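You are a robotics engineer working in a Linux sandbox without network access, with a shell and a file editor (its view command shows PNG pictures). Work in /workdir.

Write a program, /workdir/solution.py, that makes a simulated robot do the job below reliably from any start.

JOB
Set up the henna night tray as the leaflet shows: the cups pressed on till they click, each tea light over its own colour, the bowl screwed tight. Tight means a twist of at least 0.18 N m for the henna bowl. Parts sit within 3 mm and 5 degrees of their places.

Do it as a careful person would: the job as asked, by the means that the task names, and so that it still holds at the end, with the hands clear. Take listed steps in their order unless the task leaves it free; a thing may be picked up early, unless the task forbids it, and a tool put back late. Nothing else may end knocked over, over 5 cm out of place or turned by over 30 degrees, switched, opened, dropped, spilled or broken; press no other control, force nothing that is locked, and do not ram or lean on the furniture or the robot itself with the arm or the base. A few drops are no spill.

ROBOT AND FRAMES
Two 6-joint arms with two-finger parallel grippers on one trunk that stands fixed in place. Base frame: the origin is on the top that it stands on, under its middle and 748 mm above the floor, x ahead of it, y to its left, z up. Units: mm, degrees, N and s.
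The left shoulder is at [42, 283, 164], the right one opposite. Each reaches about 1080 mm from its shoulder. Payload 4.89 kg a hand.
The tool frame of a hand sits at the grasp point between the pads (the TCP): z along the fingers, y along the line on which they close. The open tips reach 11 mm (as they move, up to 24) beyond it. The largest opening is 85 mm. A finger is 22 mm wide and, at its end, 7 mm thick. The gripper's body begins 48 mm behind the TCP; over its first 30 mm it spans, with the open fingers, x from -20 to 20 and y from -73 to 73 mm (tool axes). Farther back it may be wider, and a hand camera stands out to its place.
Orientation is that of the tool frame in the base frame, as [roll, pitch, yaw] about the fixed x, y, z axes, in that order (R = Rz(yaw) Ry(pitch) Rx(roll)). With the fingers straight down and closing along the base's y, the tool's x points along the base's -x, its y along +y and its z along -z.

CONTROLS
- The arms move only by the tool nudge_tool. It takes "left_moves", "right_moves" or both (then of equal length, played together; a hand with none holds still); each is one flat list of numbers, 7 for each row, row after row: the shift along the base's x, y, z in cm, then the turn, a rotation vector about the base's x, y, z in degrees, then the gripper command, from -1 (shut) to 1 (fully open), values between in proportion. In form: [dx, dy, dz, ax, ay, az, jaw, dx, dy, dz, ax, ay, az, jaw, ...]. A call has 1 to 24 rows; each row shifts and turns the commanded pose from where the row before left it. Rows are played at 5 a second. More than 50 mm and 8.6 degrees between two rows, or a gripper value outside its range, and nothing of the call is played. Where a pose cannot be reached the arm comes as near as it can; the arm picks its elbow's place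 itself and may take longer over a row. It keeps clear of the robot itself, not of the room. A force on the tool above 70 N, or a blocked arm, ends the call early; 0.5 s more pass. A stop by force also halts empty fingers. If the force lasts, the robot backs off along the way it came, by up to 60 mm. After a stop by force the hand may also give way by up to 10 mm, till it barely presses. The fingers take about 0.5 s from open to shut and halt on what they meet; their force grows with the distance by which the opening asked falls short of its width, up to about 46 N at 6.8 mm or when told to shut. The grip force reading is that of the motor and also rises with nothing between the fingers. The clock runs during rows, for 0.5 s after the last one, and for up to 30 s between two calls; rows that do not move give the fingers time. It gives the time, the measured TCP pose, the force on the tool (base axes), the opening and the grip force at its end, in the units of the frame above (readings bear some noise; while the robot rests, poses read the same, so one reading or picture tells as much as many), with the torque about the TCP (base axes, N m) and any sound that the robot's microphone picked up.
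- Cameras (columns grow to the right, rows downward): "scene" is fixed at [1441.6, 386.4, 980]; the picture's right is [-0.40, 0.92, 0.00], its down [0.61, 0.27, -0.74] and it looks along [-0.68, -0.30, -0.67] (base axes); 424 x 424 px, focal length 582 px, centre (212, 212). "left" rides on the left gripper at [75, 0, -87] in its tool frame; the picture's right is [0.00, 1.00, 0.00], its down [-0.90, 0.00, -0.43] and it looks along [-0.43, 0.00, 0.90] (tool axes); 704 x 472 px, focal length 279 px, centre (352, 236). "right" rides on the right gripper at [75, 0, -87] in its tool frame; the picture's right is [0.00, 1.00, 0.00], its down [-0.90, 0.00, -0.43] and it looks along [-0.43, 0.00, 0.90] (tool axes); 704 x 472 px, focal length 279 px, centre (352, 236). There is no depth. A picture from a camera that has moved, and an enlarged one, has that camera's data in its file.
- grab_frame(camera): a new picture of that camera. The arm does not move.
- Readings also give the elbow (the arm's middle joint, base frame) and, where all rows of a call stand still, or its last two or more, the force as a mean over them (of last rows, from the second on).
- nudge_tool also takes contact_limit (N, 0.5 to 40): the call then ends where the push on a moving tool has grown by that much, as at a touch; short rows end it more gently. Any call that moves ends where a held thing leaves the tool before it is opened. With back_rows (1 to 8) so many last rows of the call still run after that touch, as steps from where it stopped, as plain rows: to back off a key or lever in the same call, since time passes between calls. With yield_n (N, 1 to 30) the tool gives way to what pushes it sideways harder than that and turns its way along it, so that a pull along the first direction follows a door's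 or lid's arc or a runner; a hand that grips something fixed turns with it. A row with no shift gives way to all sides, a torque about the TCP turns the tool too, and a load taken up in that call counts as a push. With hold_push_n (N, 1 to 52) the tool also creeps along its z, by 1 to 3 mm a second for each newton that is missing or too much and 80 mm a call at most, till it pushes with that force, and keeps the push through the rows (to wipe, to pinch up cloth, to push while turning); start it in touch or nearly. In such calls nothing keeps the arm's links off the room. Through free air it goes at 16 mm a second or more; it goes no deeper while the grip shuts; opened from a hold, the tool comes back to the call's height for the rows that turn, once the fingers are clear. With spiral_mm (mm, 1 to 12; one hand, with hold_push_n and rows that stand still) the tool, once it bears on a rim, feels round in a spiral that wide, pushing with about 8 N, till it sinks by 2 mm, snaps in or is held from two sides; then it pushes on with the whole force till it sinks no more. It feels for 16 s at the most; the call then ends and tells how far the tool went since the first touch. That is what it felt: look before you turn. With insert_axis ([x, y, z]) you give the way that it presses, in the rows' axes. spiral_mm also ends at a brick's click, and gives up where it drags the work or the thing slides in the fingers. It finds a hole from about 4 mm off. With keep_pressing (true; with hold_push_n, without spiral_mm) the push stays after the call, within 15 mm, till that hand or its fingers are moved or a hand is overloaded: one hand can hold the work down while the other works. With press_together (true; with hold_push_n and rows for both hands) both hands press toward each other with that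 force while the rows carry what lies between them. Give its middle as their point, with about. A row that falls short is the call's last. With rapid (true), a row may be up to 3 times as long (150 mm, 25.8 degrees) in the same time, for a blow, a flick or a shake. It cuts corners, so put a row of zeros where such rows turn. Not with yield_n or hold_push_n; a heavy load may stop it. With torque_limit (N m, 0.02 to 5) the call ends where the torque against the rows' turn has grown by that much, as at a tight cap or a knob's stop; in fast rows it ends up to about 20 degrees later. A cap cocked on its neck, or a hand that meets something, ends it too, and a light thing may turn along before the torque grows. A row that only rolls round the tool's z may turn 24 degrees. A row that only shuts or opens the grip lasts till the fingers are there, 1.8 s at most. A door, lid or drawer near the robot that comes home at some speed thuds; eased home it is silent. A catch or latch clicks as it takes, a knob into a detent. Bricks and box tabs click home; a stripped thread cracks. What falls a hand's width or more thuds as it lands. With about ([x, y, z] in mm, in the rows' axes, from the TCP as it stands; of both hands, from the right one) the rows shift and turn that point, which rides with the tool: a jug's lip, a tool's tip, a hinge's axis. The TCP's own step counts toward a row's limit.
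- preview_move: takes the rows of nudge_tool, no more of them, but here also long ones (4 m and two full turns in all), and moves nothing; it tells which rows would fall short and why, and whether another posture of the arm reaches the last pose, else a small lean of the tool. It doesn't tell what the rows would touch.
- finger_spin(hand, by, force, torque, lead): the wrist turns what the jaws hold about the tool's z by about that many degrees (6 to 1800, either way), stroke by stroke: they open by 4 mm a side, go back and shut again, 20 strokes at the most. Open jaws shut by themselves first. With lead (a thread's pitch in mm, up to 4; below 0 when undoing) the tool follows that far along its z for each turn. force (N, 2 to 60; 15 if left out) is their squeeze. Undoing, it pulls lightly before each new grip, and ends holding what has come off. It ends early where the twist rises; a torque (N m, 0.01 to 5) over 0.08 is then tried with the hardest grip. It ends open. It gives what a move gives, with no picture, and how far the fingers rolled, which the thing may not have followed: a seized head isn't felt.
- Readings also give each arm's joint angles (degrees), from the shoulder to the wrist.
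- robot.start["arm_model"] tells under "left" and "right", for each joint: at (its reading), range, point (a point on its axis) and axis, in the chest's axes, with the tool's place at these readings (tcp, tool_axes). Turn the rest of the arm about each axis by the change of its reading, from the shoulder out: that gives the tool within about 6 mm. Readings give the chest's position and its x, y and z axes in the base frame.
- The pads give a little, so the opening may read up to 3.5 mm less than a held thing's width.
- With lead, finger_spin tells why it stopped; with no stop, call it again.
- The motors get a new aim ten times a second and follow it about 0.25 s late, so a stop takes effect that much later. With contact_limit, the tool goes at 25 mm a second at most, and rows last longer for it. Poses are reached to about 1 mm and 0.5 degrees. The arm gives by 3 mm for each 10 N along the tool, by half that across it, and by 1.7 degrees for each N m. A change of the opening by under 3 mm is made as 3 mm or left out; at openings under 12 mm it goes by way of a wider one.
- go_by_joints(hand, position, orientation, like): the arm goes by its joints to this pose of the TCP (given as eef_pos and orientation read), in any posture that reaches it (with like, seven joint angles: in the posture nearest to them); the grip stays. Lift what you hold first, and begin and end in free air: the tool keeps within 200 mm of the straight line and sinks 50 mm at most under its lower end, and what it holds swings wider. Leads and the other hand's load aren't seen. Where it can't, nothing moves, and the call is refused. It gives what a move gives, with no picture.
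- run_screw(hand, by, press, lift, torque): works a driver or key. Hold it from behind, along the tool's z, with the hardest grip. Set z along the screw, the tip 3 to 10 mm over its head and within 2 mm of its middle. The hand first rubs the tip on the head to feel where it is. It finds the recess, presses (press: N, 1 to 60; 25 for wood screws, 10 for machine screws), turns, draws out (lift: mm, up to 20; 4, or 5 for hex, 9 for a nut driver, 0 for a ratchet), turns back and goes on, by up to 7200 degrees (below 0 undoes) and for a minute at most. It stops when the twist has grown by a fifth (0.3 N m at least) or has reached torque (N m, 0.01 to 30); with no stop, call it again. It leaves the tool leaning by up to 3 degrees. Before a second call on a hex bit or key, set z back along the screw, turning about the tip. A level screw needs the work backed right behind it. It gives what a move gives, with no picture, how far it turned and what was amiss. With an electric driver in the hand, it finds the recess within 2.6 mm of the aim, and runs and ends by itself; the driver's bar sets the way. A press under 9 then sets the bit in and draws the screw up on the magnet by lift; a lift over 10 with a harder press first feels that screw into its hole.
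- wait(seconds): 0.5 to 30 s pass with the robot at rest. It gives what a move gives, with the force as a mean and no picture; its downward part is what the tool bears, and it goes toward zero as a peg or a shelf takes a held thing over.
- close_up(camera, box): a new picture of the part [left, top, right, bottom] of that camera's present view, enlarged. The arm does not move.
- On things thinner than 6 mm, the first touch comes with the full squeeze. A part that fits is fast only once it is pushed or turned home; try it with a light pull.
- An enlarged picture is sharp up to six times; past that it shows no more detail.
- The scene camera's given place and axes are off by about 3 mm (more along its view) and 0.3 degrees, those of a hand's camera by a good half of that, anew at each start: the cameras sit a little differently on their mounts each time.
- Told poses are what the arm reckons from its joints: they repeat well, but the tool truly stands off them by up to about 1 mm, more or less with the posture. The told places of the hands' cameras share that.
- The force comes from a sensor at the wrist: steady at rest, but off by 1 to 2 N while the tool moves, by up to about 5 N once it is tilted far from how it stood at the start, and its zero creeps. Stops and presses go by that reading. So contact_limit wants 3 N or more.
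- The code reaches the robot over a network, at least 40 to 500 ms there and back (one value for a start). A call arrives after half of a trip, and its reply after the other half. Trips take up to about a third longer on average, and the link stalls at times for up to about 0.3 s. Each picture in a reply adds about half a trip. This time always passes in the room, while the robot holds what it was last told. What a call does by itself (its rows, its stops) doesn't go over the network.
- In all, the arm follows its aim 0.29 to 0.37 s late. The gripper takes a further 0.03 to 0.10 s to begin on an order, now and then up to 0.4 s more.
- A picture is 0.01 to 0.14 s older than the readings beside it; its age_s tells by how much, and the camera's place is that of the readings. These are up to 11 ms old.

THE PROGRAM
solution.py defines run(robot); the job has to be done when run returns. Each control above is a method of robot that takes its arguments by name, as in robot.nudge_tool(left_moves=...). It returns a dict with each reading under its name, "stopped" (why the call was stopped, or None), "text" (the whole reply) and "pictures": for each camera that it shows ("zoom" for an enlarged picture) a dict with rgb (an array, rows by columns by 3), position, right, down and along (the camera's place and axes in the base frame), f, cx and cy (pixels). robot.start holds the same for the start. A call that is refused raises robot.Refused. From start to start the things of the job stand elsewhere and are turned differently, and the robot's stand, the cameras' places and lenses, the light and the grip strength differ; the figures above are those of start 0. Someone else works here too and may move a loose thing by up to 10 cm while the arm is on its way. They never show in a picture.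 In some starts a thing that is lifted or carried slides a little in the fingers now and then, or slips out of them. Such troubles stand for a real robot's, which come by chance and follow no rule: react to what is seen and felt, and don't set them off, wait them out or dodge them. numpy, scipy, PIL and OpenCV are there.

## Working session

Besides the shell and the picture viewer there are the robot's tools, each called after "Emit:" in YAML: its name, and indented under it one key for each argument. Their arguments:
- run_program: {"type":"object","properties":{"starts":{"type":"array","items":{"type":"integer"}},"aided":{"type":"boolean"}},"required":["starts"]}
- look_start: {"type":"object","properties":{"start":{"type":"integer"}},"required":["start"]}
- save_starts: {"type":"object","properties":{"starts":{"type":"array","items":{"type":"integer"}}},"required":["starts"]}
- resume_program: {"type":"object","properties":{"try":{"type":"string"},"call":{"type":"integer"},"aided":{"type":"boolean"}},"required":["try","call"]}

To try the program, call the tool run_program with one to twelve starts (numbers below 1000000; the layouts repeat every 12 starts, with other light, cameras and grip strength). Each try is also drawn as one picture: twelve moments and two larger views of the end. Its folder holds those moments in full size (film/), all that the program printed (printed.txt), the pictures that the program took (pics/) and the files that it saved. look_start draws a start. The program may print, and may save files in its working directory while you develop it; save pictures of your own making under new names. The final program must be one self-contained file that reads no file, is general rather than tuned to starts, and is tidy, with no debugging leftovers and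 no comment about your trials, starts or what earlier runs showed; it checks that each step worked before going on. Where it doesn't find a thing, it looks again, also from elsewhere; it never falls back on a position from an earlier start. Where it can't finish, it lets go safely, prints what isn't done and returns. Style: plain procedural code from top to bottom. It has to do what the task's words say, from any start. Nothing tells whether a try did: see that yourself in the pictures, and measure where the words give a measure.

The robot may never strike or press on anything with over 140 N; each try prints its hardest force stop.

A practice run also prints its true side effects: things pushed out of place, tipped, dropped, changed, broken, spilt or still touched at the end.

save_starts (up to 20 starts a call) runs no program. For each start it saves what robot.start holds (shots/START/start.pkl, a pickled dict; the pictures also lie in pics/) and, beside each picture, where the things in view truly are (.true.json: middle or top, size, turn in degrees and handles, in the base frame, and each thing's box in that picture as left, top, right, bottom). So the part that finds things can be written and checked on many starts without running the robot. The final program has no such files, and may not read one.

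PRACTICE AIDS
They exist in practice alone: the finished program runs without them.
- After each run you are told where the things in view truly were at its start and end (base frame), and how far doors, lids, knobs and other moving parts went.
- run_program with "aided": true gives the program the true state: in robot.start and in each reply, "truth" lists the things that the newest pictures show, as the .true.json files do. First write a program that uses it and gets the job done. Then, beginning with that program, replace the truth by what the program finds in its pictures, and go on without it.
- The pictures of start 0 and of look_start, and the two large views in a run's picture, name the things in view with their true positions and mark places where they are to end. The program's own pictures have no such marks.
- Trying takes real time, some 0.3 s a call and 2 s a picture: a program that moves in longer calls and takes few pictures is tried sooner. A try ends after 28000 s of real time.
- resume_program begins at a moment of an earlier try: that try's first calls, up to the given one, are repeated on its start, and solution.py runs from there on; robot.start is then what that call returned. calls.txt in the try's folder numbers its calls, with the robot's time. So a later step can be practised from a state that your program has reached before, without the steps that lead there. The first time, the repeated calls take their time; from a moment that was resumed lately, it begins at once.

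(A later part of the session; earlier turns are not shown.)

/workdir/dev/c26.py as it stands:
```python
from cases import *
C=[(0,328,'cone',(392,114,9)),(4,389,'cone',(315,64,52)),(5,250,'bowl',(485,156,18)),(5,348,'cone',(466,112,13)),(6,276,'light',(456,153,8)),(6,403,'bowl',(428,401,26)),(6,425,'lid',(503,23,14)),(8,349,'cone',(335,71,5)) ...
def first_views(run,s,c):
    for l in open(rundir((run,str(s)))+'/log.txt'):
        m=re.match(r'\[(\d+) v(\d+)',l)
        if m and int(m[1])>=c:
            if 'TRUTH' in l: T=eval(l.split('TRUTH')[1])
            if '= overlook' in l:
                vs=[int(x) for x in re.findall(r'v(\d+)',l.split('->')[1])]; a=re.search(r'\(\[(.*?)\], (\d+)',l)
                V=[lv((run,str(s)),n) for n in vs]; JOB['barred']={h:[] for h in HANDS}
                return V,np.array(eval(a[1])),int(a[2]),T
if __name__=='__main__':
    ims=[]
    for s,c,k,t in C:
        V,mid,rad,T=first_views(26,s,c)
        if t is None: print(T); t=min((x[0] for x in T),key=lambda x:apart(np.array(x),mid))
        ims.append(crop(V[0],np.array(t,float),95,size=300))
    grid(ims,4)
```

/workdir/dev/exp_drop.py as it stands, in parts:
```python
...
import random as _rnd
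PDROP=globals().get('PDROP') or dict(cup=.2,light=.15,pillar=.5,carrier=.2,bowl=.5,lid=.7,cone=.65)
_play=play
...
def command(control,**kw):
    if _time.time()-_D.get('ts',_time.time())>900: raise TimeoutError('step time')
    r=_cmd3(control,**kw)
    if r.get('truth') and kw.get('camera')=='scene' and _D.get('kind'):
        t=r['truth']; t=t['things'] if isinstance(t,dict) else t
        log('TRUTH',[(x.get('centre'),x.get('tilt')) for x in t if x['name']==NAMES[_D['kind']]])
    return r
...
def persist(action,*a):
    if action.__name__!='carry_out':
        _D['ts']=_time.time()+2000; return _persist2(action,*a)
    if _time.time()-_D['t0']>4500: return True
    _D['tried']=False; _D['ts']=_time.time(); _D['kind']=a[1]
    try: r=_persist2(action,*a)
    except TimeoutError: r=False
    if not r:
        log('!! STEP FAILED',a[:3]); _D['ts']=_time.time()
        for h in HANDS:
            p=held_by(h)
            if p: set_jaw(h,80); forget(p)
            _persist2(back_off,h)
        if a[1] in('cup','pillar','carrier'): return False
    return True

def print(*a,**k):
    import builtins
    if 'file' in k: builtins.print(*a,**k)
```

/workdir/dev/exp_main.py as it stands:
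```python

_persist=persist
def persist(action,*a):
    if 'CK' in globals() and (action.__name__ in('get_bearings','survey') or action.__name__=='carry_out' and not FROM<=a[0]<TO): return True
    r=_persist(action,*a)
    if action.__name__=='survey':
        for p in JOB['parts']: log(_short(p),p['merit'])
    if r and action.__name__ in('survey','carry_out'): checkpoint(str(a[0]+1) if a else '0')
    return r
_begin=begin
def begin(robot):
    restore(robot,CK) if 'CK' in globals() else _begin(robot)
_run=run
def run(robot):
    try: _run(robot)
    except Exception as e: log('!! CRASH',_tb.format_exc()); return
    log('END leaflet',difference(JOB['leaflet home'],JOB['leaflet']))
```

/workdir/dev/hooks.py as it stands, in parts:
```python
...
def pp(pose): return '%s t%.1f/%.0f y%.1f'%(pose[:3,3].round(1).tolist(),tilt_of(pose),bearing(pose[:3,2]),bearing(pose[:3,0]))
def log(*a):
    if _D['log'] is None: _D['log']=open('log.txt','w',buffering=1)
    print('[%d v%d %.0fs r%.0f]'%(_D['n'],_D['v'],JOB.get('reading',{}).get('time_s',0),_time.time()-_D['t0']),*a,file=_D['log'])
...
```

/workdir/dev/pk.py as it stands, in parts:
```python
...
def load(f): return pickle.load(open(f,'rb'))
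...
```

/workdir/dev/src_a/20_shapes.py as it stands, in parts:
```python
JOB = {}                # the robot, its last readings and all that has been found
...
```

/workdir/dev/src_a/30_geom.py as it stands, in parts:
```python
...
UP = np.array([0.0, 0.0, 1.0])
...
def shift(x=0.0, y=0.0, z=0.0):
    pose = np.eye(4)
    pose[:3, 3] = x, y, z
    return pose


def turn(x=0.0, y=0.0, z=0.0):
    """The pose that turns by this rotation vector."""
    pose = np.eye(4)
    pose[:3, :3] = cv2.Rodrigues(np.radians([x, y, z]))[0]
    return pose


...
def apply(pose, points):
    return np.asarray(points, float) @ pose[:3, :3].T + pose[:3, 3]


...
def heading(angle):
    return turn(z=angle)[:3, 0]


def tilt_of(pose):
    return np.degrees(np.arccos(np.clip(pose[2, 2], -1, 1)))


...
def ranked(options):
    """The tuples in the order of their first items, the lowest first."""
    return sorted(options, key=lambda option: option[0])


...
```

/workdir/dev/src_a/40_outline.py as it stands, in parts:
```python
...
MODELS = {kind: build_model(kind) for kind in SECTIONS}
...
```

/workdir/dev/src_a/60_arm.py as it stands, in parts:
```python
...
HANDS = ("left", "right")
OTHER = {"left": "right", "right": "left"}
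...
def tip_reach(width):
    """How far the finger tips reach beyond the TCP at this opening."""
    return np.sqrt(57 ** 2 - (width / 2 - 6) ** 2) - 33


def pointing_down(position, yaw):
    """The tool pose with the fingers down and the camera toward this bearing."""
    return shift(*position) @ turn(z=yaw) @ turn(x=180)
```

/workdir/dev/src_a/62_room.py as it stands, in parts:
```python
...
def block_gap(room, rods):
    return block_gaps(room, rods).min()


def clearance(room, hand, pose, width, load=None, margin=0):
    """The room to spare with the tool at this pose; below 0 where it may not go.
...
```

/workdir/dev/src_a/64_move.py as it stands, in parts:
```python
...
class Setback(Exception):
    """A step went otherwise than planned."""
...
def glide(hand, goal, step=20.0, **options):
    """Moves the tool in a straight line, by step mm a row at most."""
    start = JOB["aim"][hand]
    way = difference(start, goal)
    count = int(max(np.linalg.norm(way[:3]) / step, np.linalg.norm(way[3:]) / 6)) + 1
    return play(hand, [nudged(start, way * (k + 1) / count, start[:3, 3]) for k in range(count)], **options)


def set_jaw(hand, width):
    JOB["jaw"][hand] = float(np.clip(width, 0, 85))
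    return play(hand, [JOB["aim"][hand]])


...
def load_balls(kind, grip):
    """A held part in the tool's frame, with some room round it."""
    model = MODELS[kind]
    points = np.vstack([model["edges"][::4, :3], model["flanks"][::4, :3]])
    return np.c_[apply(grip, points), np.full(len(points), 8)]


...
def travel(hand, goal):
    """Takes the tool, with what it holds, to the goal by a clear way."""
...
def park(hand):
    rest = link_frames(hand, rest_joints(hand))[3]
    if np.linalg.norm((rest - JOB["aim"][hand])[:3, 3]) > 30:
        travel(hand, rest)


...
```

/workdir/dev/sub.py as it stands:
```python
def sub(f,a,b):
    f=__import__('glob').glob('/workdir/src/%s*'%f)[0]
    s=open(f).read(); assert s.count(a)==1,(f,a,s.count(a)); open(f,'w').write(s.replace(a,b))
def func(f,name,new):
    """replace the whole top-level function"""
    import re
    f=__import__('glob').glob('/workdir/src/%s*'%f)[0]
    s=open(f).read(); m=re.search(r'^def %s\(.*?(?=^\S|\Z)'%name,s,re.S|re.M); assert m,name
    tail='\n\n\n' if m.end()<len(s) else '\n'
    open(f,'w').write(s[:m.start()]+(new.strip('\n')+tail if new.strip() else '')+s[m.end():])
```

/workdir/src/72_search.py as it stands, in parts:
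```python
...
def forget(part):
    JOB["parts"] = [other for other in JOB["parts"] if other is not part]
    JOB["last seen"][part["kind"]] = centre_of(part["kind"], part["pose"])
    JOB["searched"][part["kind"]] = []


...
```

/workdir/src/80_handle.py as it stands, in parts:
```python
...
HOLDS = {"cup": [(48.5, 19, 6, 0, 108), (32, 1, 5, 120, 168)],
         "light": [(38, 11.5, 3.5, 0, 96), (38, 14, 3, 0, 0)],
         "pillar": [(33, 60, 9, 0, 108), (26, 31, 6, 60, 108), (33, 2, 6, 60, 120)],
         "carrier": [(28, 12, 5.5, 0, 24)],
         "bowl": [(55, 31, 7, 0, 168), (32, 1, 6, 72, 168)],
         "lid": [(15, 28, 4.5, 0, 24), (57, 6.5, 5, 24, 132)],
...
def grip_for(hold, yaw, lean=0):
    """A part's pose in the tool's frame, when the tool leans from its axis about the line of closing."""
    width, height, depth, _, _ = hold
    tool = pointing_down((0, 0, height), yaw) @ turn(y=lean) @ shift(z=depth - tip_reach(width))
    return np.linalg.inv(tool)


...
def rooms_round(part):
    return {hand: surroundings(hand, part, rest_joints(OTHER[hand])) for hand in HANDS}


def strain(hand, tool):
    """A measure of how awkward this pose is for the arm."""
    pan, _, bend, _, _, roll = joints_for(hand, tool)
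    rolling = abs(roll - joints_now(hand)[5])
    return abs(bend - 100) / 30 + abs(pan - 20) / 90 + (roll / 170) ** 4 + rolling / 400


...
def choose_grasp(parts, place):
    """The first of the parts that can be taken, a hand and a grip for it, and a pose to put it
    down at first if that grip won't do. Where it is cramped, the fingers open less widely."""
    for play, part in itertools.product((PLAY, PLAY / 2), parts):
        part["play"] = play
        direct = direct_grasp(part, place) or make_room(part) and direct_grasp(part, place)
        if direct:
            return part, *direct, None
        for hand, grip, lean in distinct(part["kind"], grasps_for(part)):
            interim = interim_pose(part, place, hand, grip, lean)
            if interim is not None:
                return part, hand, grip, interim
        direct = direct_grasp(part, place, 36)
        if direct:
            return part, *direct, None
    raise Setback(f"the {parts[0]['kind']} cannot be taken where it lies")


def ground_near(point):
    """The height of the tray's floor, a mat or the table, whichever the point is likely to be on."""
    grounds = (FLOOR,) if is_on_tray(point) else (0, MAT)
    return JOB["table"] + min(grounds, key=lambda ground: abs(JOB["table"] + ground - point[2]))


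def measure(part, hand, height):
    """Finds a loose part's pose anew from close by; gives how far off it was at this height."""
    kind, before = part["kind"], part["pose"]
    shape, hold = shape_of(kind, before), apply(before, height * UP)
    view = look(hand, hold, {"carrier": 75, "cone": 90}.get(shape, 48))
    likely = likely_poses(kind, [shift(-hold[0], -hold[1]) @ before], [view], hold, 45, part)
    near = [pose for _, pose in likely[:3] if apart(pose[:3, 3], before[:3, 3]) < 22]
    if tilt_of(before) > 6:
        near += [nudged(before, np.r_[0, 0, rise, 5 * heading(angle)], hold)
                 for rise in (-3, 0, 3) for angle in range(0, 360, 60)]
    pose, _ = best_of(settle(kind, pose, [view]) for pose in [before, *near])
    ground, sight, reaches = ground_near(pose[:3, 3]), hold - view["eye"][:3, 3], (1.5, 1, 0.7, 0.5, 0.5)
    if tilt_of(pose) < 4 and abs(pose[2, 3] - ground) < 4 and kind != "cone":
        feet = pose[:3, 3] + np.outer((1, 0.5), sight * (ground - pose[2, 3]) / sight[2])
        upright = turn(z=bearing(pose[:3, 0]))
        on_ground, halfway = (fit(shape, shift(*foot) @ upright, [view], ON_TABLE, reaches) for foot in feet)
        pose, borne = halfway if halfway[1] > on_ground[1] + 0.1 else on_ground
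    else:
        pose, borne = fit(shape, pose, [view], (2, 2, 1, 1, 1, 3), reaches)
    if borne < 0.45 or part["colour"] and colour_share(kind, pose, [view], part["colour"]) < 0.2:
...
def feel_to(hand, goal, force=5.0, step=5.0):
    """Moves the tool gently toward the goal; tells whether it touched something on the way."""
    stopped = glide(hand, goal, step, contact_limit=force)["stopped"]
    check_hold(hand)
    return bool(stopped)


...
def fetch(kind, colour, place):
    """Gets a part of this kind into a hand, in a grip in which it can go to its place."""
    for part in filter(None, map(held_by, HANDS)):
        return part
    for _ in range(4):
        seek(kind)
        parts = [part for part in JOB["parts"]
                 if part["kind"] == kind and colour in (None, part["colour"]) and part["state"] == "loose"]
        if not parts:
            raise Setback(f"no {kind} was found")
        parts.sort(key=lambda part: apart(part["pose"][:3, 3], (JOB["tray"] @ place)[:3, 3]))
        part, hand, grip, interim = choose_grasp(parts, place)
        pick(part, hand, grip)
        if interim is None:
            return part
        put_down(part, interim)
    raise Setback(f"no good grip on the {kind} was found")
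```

Emit:
resume_program:
  try: "026_start0"
  call: 330

```text
start 0: the program ran to its end; ended at 929 s after 45 calls; force stops 0; side effects: none; picture: runs/029_start0/film.png
truly, at the start (base frame, mm): henna tray middle [359.0, 49.0, 39.0], turned 47.0 degrees; turned pillar middle [639.0, 291.0, 31.0], turned 47.0 degrees; cone carrier middle [612.0, 160.0, 9.0], turned 77.0 degrees; domed lid middle [350.0, -217.0, 19.0], turned -151.0 degrees; bridal henna cone middle [475.0, 232.0, 60.0], turned 47.0 degrees; tea light middle [209.0, -171.0, 8.0], turned 137.0 degrees; bridal henna cone middle [509.0, 269.0, 60.0], turned 47.0 degrees; tea light middle [226.0, -322.0, 8.0], turned 89.0 degrees; bridal henna cone middle [543.0, 305.0, 60.0], turned 47.0 degrees; tea light middle [307.0, -274.0, 8.0], turned 46.0 degrees; bridal henna cone middle [577.0, 342.0, 60.0], turned 47.0 degrees; tea light middle [298.0, -151.0, 8.0], turned -13.0 degrees; henna bowl middle [784.0, 204.0, 20.0], turned -88.0 degrees; candle cup middle [55.0, -197.0, 12.0], turned 24.0 degrees; candle cup middle [131.0, -129.0, 12.0], turned -46.0 degrees; candle cup middle [168.0, -52.0, 12.0], turned -82.0 degrees
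truly, at the end (base frame, mm): henna tray middle [358.0, 47.0, 39.0], turned 55.0 degrees; turned pillar middle [358.0, 46.0, 28.0], turned 62.0 degrees; cone carrier middle [357.0, 47.0, 68.0], turned 55.0 degrees; domed lid middle [358.0, 46.0, 130.0], turned -154.0 degrees; bridal henna cone middle [387.0, 91.0, 57.0], turned 71.0 degrees; tea light middle [340.0, 144.0, 21.0], turned -153.0 degrees; bridal henna cone middle [509.0, 269.0, 60.0], turned 47.0 degrees; tea light middle [455.0, 65.0, 21.0], turned 39.0 degrees; bridal henna cone middle [543.0, 305.0, 60.0], turned 47.0 degrees; tea light middle [376.0, -50.0, 21.0], turned -82.0 degrees; bridal henna cone middle [577.0, 342.0, 60.0], turned 47.0 degrees; tea light middle [261.0, 29.0, 21.0], turned -62.0 degrees; henna bowl middle [358.0, 47.0, 97.0], turned -90.0 degrees; candle cup middle [454.0, 64.0, 9.0], turned -36.0 degrees; candle cup middle [261.0, 29.0, 9.0], turned -81.0 degrees; candle cup middle [340.0, 143.0, 9.0], turned -72.0 degrees
Setback: the cone is no longer where it was.
```

```bash
cd /workdir; cat > ev <<'E'
#!/bin/bash
# ev RUN START : key events
grep -h "!!\|= choose_grasp\|> put_down\|= measure \|SEAT\|thud\|CHECKP" /workdir/runs/$(printf %03d $1)_start$2/log.txt | awk -v a=${3:-0} -v b=${4:-9999} '{n=substr($1,2)+0} n>=a&&n<=b' | sed -E 's/ [0-9]+s r[0-9]+\]/]/; s/choose_grasp.*-> /CG /; s/, /,/g; s/([0-9]{2,})\.[0-9]+/\1/g; s/ y-?[0-9.]+//g; s/ (green|pink|red|) (loose|held)//' | cut -c1-140
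E
chmod +x ev; ./ev 29 0; ./rv 26 4 105 13 14
```

```text
[335 v94] = CG (<cone [438,149,11] t92/-143>,right,[29,-0.0,25] t96/180,[489,166,3.2] t85/0)  
[339 v95] = measure (<cone [437,148,7.4] t89/-143>,right,30) -> 2.65 borne 0.81 
[341 v96] = measure (<cone [437,148,8.2] t90/-143>,right,30) -> 0.71 borne 0.84 
[344 v96] > put_down (<cone [437,148,8.2] t90/-143>,[489,166,3.2] t85/0)
[350 v96] = CG (<cone [489,166,0.5] t84/-0>,right,[89,-0.0,72] t120/180,None)  
[352 v97] !! measure Setback('the cone is no longer where it was') 
[358 v100] = CG (<cone [486,168,3.4] t84/7>,right,[73,-0.0,63] t120/180,None)  
[360 v101] = measure (<cone [487,168,-0.3] t83/8>,right,85) -> 1.82 borne 0.86 
[362 v102] = measure (<cone [487,168,0.6] t84/8>,right,85) -> 0.27 borne 0.87 
[373 v104] SEAT True cone [-1.47 -0.31 -0.36] 0.51 0.8
[373 v104] CHECKPOINT 13 call 373
runs/026_start4 call 391 set [0, 1, 2, 3, 4, 5, 6, 7, 8, 9, 10, 11, 12]
2168 solution.py
```

Emit:
resume_program:
  try: "026_start4"
  call: 391

```text
start 4: the program ran to its end; ended at 970 s after 36 calls; force stops 0; side effects: none; picture: runs/030_start4/film.png
truly, at the start (base frame, mm): henna tray middle [358.0, 28.0, 39.0], turned 47.0 degrees; turned pillar middle [612.0, 297.0, 31.0], turned 47.0 degrees; cone carrier middle [586.0, 165.0, 9.0], turned 77.0 degrees; domed lid middle [308.0, -208.0, 19.0], turned 49.0 degrees; bridal henna cone middle [448.0, 237.0, 60.0], turned 47.0 degrees; tea light middle [161.0, -183.0, 8.0], turned 49.0 degrees; bridal henna cone middle [482.0, 274.0, 60.0], turned 47.0 degrees; tea light middle [209.0, -346.0, 8.0], turned -115.0 degrees; bridal henna cone middle [516.0, 311.0, 60.0], turned 47.0 degrees; tea light middle [238.0, -250.0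, 8.0], turned 49.0 degrees; bridal henna cone middle [550.0, 348.0, 60.0], turned 47.0 degrees; tea light middle [212.0, -125.0, 8.0], turned 49.0 degrees; henna bowl middle [763.0, 250.0, 15.0], turned -178.0 degrees; candle cup middle [30.0, -179.0, 12.0], turned -166.0 degrees; candle cup middle [115.0, -140.0, 12.0], turned 66.0 degrees; candle cup middle [137.0, -45.0, 12.0], turned 63.0 degrees
truly, at the end (base frame, mm): henna tray middle [356.0, 29.0, 39.0], turned 46.0 degrees; turned pillar middle [356.0, 28.0, 28.0], turned 12.0 degrees; cone carrier middle [356.0, 29.0, 68.0], turned 46.0 degrees; domed lid middle [356.0, 28.0, 130.0], turned 64.0 degrees; bridal henna cone middle [392.0, 66.0, 57.0], turned -133.0 degrees; tea light middle [354.0, 126.0, 21.0], turned 169.0 degrees; bridal henna cone middle [319.0, 65.0, 57.0], turned 106.0 degrees; tea light middle [454.0, 30.0, 21.0], turned -84.0 degrees; bridal henna cone middle [516.0, 311.0, 60.0], turned 47.0 degrees; tea light middle [356.0, -69.0, 21.0], turned 128.0 degrees; bridal henna cone middle [550.0, 348.0, 60.0], turned 47.0 degrees; tea light middle [259.0, 27.0, 21.0], turned -11.0 degrees; henna bowl middle [356.0, 29.0, 97.0], turned -113.0 degrees; candle cup middle [454.0, 30.0, 9.0], turned 134.0 degrees; candle cup middle [258.0, 27.0, 9.0], turned 21.0 degrees; candle cup middle [355.0, 127.0, 9.0], turned 154.0 degrees
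```

```bash
cd /workdir && ./ev 30 4 | head -12; ./rv 26 6 109 6 7 | head -1; ./rv 26 11 63 7 8 | head -1; ./rv 26 5 75 10 11
```

```text
[396 v108] = CG (<cone [303,64,-6.8] t16/14>,right,[0.0,-0.0,118] t180/90,None)  
[400 v109] = measure (<cone [292,54,-2.2] t23/22>,right,103) -> 1.16 borne 0.92 
[402 v110] = measure (<cone [292,54,-2.2] t24/22>,right,103) -> 0.31 borne 0.95 
[412 v112] SEAT True cone [-0.12 -0.41  2.21] 1.31 0.66
[412 v112] CHECKPOINT 14 call 412
runs/026_start6 call 279 set [0, 1, 2, 3, 4, 5]
runs/026_start11 call 239 set [0, 1, 2, 3, 4, 5, 6]
runs/026_start5 call 253 set [0, 1, 2, 3, 4, 5, 6, 7, 8, 9]
2168 solution.py
```

Emit:
resume_program:
  try: "026_start5"
  call: 253

```text
start 5: the program ran to its end; ended at 863 s after 63 calls; force stops 0; side effects: none; picture: runs/031_start5/film.png
truly, at the start (base frame, mm): henna tray middle [368.0, 48.0, 39.0], turned 39.0 degrees; turned pillar middle [677.0, 248.0, 31.0], turned 37.0 degrees; cone carrier middle [629.0, 122.0, 9.0], turned 67.0 degrees; domed lid middle [302.0, -186.0, 19.0], turned 138.0 degrees; bridal henna cone middle [506.0, 217.0, 60.0], turned 37.0 degrees; tea light middle [152.0, -136.0, 8.0], turned 67.0 degrees; bridal henna cone middle [545.0, 248.0, 60.0], turned 37.0 degrees; tea light middle [188.0, -301.0, 8.0], turned -90.0 degrees; bridal henna cone middle [585.0, 278.0, 60.0], turned 37.0 degrees; tea light middle [227.0, -226.0, 8.0], turned 35.0 degrees; bridal henna cone middle [625.0, 308.0, 60.0], turned 37.0 degrees; tea light middle [240.0, -140.0, 8.0], turned -78.0 degrees; henna bowl middle [749.0, 146.0, 20.0], turned -53.0 degrees; candle cup middle [52.0, -146.0, 12.0], turned 53.0 degrees; candle cup middle [99.0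, -93.0, 12.0], turned -51.0 degrees; candle cup middle [193.0, -36.0, 12.0], turned -72.0 degrees
truly, at the end (base frame, mm): henna tray middle [367.0, 49.0, 39.0], turned 47.0 degrees; turned pillar middle [367.0, 49.0, 28.0], turned 41.0 degrees; cone carrier middle [367.0, 50.0, 68.0], turned 47.0 degrees; domed lid middle [302.0, -186.0, 19.0], turned 138.0 degrees; bridal henna cone middle [506.0, 218.0, 60.0], turned 37.0 degrees; tea light middle [363.0, 148.0, 21.0], turned 54.0 degrees; bridal henna cone middle [546.0, 248.0, 60.0], turned 37.0 degrees; tea light middle [465.0, 52.0, 21.0], turned -88.0 degrees; bridal henna cone middle [585.0, 278.0, 60.0], turned 37.0 degrees; tea light middle [370.0, -50.0, 21.0], turned -172.0 degrees; bridal henna cone middle [625.0, 309.0, 60.0], turned 37.0 degrees; tea light middle [268.0, 46.0, 21.0], turned -121.0 degrees; henna bowl middle [367.0, 49.0, 97.0], turned 122.0 degrees; candle cup middle [370.0, -49.0, 9.0], turned -169.0 degrees; candle cup middle [269.0, 45.0, 9.0], turned -49.0 degrees; candle cup middle [363.0, 147.0, 9.0], turned -100.0 degrees
```

```bash
cd /workdir && ./ev 31 5 | head -24; ./rv 26 6 109 6 7
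```

```text
[258 v78] = CG (<bowl [480,153,37] t164/36>,right,[1.0,-0.0,16] t72/180,[575,112,13] t61/90)  
[261 v79] = measure (<bowl [480,153,38] t165/38>,right,1) -> 0.89 borne 0.77 
[263 v80] = measure (<bowl [480,153,38] t165/37>,right,1) -> 0.50 borne 0.81 
[265 v80] > put_down (<bowl [480,153,38] t165/37>,[575,112,13] t61/90)
[271 v80] = CG (<bowl [575,113,14] t60/90>,left,[18,0.0,37] t144/180,[583,120,-0.4] t0.0/0)  
[276 v81] = measure (<bowl [575,113,13] t60/89>,left,31) -> 1.53 borne 0.85 
[278 v82] = measure (<bowl [575,113,12] t60/89>,left,31) -> 0.20 borne 0.83 
[280 v82] > put_down (<bowl [575,113,12] t60/89>,[583,120,-0.4] t0.0/0)
[285 v82] = CG (<bowl [583,120,0.4] t0.2/179>,left,[0.0,-0.0,43] t180/90,None)  
[287 v83] = measure (<bowl [582,120,-0.4] t0.0/-125>,left,31) -> 0.89 borne 0.91 
[289 v84] = measure (<bowl [582,120,-0.4] t0.0/-103>,left,31) -> 0.27 borne 0.94 
[299 v86] SEAT True bowl [ 0.06 -0.11  3.55] 0.0 0.87
[309 v88] SEAT True bowl [-0.03 -0.09 -0.37] 0.0 0.94
[315 v88] CHECKPOINT 11 call 315
runs/026_start6 call 279 set [0, 1, 2, 3, 4, 5]
2168 solution.py
```

Emit:
resume_program:
  try: "026_start6"
  call: 279

```text
start 6: the program ran to its end; ended at 848 s after 23 calls; force stops 0; side effects: none; picture: runs/032_start6/film.png
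truly, at the start (base frame, mm): henna tray middle [502.0, 59.0, 42.0], turned 97.0 degrees; turned pillar middle [468.0, 419.0, 34.0], turned 94.0 degrees; cone carrier middle [608.0, 304.0, 12.0], turned 178.0 degrees; domed lid middle [638.0, -137.0, 22.0], turned -145.0 degrees; bridal henna cone middle [399.0, 259.0, 63.0], turned 94.0 degrees; tea light middle [531.0, -235.0, 11.0], turned -20.0 degrees; bridal henna cone middle [395.0, 309.0, 63.0], turned 94.0 degrees; tea light middle [464.0, -237.0, 11.0], turned -59.0 degrees; bridal henna cone middle [392.0, 359.0, 63.0], turned 94.0 degrees; tea light middle [606.0, -234.0, 11.0], turned 94.0 degrees; bridal henna cone middle [389.0, 408.0, 63.0], turned 94.0 degrees; tea light middle [520.0, -168.0, 11.0], turned -49.0 degrees; henna bowl middle [311.0, 420.0, 17.0], turned 35.0 degrees; candle cup middle [431.0, -323.0, 15.0], turned 4.0 degrees; candle cup middle [392.0, -251.0, 15.0], turned -180.0 degrees; candle cup middle [366.0, -174.0, 11.0], turned -25.0 degrees
truly, at the end (base frame, mm): henna tray middle [502.0, 59.0, 42.0], turned 97.0 degrees; turned pillar middle [468.0, 419.0, 34.0], turned 94.0 degrees; cone carrier middle [608.0, 304.0, 12.0], turned 178.0 degrees; domed lid middle [638.0, -137.0, 22.0], turned -145.0 degrees; bridal henna cone middle [399.0, 259.0, 63.0], turned 94.0 degrees; tea light middle [425.0, 120.0, 24.0], turned 35.0 degrees; bridal henna cone middle [395.0, 309.0, 63.0], turned 94.0 degrees; tea light middle [464.0, -237.0, 11.0], turned -59.0 degrees; bridal henna cone middle [392.0, 359.0, 63.0], turned 94.0 degrees; tea light middle [579.0, -1.0, 24.0], turned -140.0 degrees; bridal henna cone middle [389.0, 408.0, 63.0], turned 94.0 degrees; tea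 light middle [562.0, 137.0, 24.0], turned -132.0 degrees; henna bowl middle [311.0, 420.0, 17.0], turned 35.0 degrees; candle cup middle [425.0, 119.0, 12.0], turned 56.0 degrees; candle cup middle [562.0, 136.0, 12.0], turned -83.0 degrees; candle cup middle [579.0, -2.0, 12.0], turned 18.0 degrees
```

```bash
cd /workdir && cat > /tmp/e6.py <<'E'
from sub import *
sub('80','''            return part, *direct, None
    raise Setback(f"the {parts[0]['kind']} cannot be taken where it lies")
''','''            return part, *direct, None
    return None


def pushes_for(part, length):
    """The ways to push a part this far into the open: (cost, hand, tool pose behind it, shift)."""
    kind, rooms = part["kind"], rooms_round(part)
    points = load_balls(kind, part["pose"])[:, :3]
    for share, angle in itertools.product((0.15, 0.5, 0.85), range(0, 360, 20)):
        point, way = apply(part["pose"], share * MODELS[kind]["height"] * UP), heading(angle)
        ahead, aside = (points - point) @ way, (points - point) @ heading(angle + 90)
        run_up = 13 - ahead[np.abs(aside) < 14].min(initial=0)
        moved = points[np.hypot(ahead, aside) < 35][::3, :2] + length * way[:2]
        gaps = [block_gap(rooms["left"], np.array([[*spot, JOB["table"] + 25, 0]])) for spot in moved]
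        tips = np.r_[(point - run_up * way)[:2], max(point[2] - 4, points[:, 2].min() + 2)]
        for hand, yaw, lean in itertools.product(HANDS, range(0, 360, 90), (0, 24, -24, 48, -48)):
            tool = pointing_down(tips, angle + yaw) @ turn(y=lean) @ shift(z=-tip_reach(0))
            steps = 0 * UP, 45 * UP, run_up * way, (run_up + length) * way
            if gaps and all(clearance(rooms[hand], hand, shift(*step) @ tool, 0) > 0 for step in steps):
                yield strain(hand, tool) + abs(lean) / 24 - np.mean(gaps) - min(gaps), hand, tool, steps[-1]


def push_free(part):
    """Pushes a part that is hemmed in aside with the shut fingers; it then has to be found anew."""
    pushes = ranked(list(pushes_for(part, 25)))
    if not pushes:
        raise Setback(f"the {part['kind']} cannot be taken where it lies")
    _, hand, tool, way = pushes[0]
    park(OTHER[hand])
    set_jaw(hand, 0)
    travel(hand, shift(z=45) @ tool)
    forget(part)
    feel_to(hand, tool, 4, 3)
    feel_to(hand, shift(*way) @ JOB["aim"][hand], 4, 3)
    glide(hand, shift(z=45) @ JOB["aim"][hand], 12)
''')
sub('80','''    """The first of the parts that can be taken, a hand and a grip for it, and a pose to put it
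    down at first if that grip won't do. Where it is cramped, the fingers open less widely."""''','''    """The first of the parts that can be taken, a hand and a grip for it, and a pose to put it down
    at first if that grip won't do; or None. Where it is cramped, the fingers open less widely."""''')
sub('80','''        part, hand, grip, interim = choose_grasp(parts, place)
''','''        grasp = choose_grasp(parts, place)
        if grasp is None:
            push_free(parts[0])
            continue
        part, hand, grip, interim = grasp
''')
E
./py /tmp/e6.py; ./lint; grep -n "def ranked" -A3 src/30_geom.py; cat > /tmp/t.py <<'E'
from c26 import *
import time
for s,c,k,t in (C[5],C[6],C[7]):
    vs,mid,rad,T=first_views(26,s,c); p=pickle.load(open('/tmp/c26_%d_%d.pk'%(s,c),'rb')); JOB['parts'].append(p); t0=time.time()
    P=ranked(list(pushes_for(p,25))); print(k,pp(p['pose']),len(P),'%.0fs'%(time.time()-t0))
    for x in P[:2]: print('  ',round(x[0],1),x[1],pp(x[2]),x[3])
E
./py /tmp/t.py; ./rv 26 6 143 10 11
```

```text
67:def ranked(options):
68-    """The tuples in the order of their first items, the lowest first."""
69-    return sorted(options, key=lambda option: option[0])
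70-
bowl [444.25 395.58  16.25] tilt 63.3 az 161 yaw 147.4 0 1s
lid [487.68  19.96  23.83] tilt 129.4 az 9 yaw -170.0 0 1s
cone [304.09 121.92  -0.97] tilt 84.6 az -59 yaw -39.1 0 1s
runs/026_start6 call 406 set [0, 1, 2, 3, 4, 5, 7, 8, 9]
2205 solution.py
```

```bash
cd /workdir && cat > /tmp/t.py <<'E'
from c26 import *
import time,vz,collections
for s,c,k,t in (C[5],C[7]):
    vs,mid,rad,T=first_views(26,s,c); p=pickle.load(open('/tmp/c26_%d_%d.pk'%(s,c),'rb')); JOB['parts'].append(p); t0=time.time()
    cnt=collections.Counter()
    def cl(room,h,pose,w,*a):
        r=why(room,h,pose,w); cnt[h[0],r[1] if r[0]<=0 else 'OK']+=1; return r[0]
    vz.clearance=cl
    P=ranked(list(pushes_for(p,25))); print(k,len(P),sorted(cnt.items()))
print(pointing_down(np.array([1,2,3.]),30).round(2),tip_reach(0))
E
./py /tmp/t.py; grep -n "def pointing_down" -A4 src/*.py
```

```text
bowl 0 [(('l', 'fing'), 22), (('l', 'ik'), 188), (('l', 'palm'), 234), (('l', 'up'), 624), (('l', 'wr'), 12), (('r', 'OK'), 53), (('r', 'fing'), 51), (('r', 'fore'), 8), (('r', 'ik'), 573), (('r', 'palm'), 362), (('r', 'up'), 49), (('r', 'wr'), 37)]
cone 0 [(('l', 'OK'), 4), (('l', 'fing'), 176), (('l', 'fore'), 38), (('l', 'ik'), 99), (('l', 'palm'), 522), (('l', 'wr'), 245), (('r', 'OK'), 6), (('r', 'fing'), 286), (('r', 'ik'), 73), (('r', 'palm'), 701), (('r', 'wr'), 20)]
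[[ 0.87  0.5   0.    1.  ]
 [ 0.5  -0.87 -0.    2.  ]
 [ 0.    0.   -1.    3.  ]
 [ 0.    0.    0.    1.  ]] 23.683330883073552
src/60_arm.py:53:def pointing_down(position, yaw):
src/60_arm.py-54-    """The tool pose with the fingers down and the camera toward this bearing."""
src/60_arm.py-55-    return shift(*position) @ turn(z=yaw) @ turn(x=180)
src/60_arm.py-56-
```

```bash
cd /workdir && cat > /tmp/e7.py <<'E'
from sub import *
import re
p='/workdir/src/80_handle.py'; s=open(p).read()
a=s.index('    return None\n\n\ndef pushes_for'); b=s.index('\n\ndef ground_near')
s=s[:a]+'''    raise Setback(f"the {parts[0]['kind']} cannot be taken where it lies")\n'''+s[b:]
open(p,'w').write(s)
sub('80','''    """The first of the parts that can be taken, a hand and a grip for it, and a pose to put it down
    at first if that grip won't do; or None. Where it is cramped, the fingers open less widely."""''','''    """The first of the parts that can be taken, a hand and a grip for it, and a pose to put it
    down at first if that grip won't do. Where it is cramped, the fingers open less widely."""''')
sub('80','''        grasp = choose_grasp(parts, place)
        if grasp is None:
            push_free(parts[0])
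            continue
        part, hand, grip, interim = grasp
''','''        part, hand, grip, interim = choose_grasp(parts, place)
''')
E
./py /tmp/e7.py; ./lint; cat src/82_leaflet.py | sed -n '/^def make_room/,/^def put_leaflet_back/p'; cat > /tmp/t.py <<'E'
from c26 import *
import time,vz,collections
for s,c,k,t in (C[5],C[7]):
    vs,mid,rad,T=first_views(26,s,c); p=pickle.load(open('/tmp/c26_%d_%d.pk'%(s,c),'rb')); JOB['parts'].append(p); t0=time.time()
    p['play']=9; R=rooms_round(p); out=[]
    for hold in HOLDS[k]:
      for lean in range(hold[3],hold[4]+1,12):
        for h in HANDS:
          for yaw in range(0,360,15):
            for sd in(1,-1):
                tool=p['pose']@np.linalg.inv(grip_for(hold,yaw,sd*lean))
                if tool[2,2]>0: continue
                w=min(why(R[h],h,shift(z=z)@tool,hold[0]+pl)+(z,) for z,pl in((0,0),(0,9),(45,9)))
                out.append((w,h,hold[:2],lean,round(180-tilt_of(tool))))
    print(k,*sorted(out,reverse=True)[:6],sep='\n  ')
E
./py /tmp/t.py
```

```text
def make_room(part):
    """Slides the leaflet aside if that gives a better grasp of the part; tells whether it did."""
    def arm_at(part, grasp):
        hand, grip, _ = grasp
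        first = joints_for(hand, part["pose"] @ np.linalg.inv(grip))
        last = joints_for(hand, pointing_down(apply(JOB["tray"], (0, 0, 100)), 180))
        way = np.linspace(first, first if last is None else last, 8)
        swept = [arm_balls(hand, joints, 85)[1] for joints in way]
        return np.vstack(swept + arm_balls(hand, first, 85)[2:5])

    def cost(pose):
        room = packed(leaflet_blocks(pose).values())
        gaps = np.array([block_gap(room, arm) for arm in wanted + later])
        leans = [grasp[2] + max(12 - spare, 0) for grasp, spare in zip(grasps, gaps) if spare > 3]
        return 3 * min(leans, default=np.inf) + 3 * np.clip(8 - gaps[len(wanted):], 0, 6).sum()

    leaflet, lean = JOB["leaflet"], next(grasps_for(part), (None, None, 108))[2]
    set_leaflet(shift(z=-1000))
    grasps = list(distinct(part["kind"], grasps_for(part, lean - 12)))
    wanted = [arm_at(part, grasp) for grasp in grasps]
    later = [arm_at(other, grasp) for other in JOB["parts"] if other["state"] == "loose"
             for grasp in itertools.islice(grasps_for(other, 0), 1)]
    set_leaflet(leaflet)
    options = [(cost(pose) + far, pose) for far, pose in leaflet_places()] if grasps else []
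    return slide_leaflet([pose for price, pose in ranked(options) if price < np.inf])


def put_leaflet_back():
bowl
  ((-2.1, 'fing', 0), 'right', (32, 1), 84, 29)
  ((-3.2, 'fing', 0), 'right', (32, 1), 96, 39)
  ((-4.9, 'palm', 0), 'right', (32, 1), 96, 39)
  ((-5.5, 'up', 0), 'right', (32, 1), 72, 10)
  ((-5.6, 'up', 0), 'right', (32, 1), 108, 49)
  ((-5.6, 'up', 0), 'right', (32, 1), 108, 49)
cone
  ((-4.6, 'fing', 0), 'right', (21, 85), 96, 30)
  ((-4.6, 'fing', 0), 'left', (21, 85), 96, 30)
  ((-7.6, 'fing', 0), 'right', (23, 103), 108, 36)
  ((-7.6, 'fing', 0), 'right', (23, 103), 108, 36)
  ((-8.0, 'palm', 0), 'right', (21, 85), 96, 30)
  ((-8.0, 'palm', 0), 'left', (21, 85), 96, 30)
```

```bash
cd /workdir && sed -i "s/>900: raise TimeoutError/>1500: raise TimeoutError/; s/if a\[1\] in('cup','pillar','carrier'): return False/return False/; s/>4500: return True/>5400: return True/" dev/exp_drop.py && sed -i "s/cup=.2,light=.15,pillar=.5,carrier=.2,bowl=.5,lid=.7,cone=.65/cup=.12,light=.12,pillar=.5,carrier=.5,bowl=.6,lid=.6,cone=.45/" dev/exp_drop.py && ./mk dev/hooks.py dev/exp_main.py dev/exp_drop.py
```

```text
2218 solution.py
```

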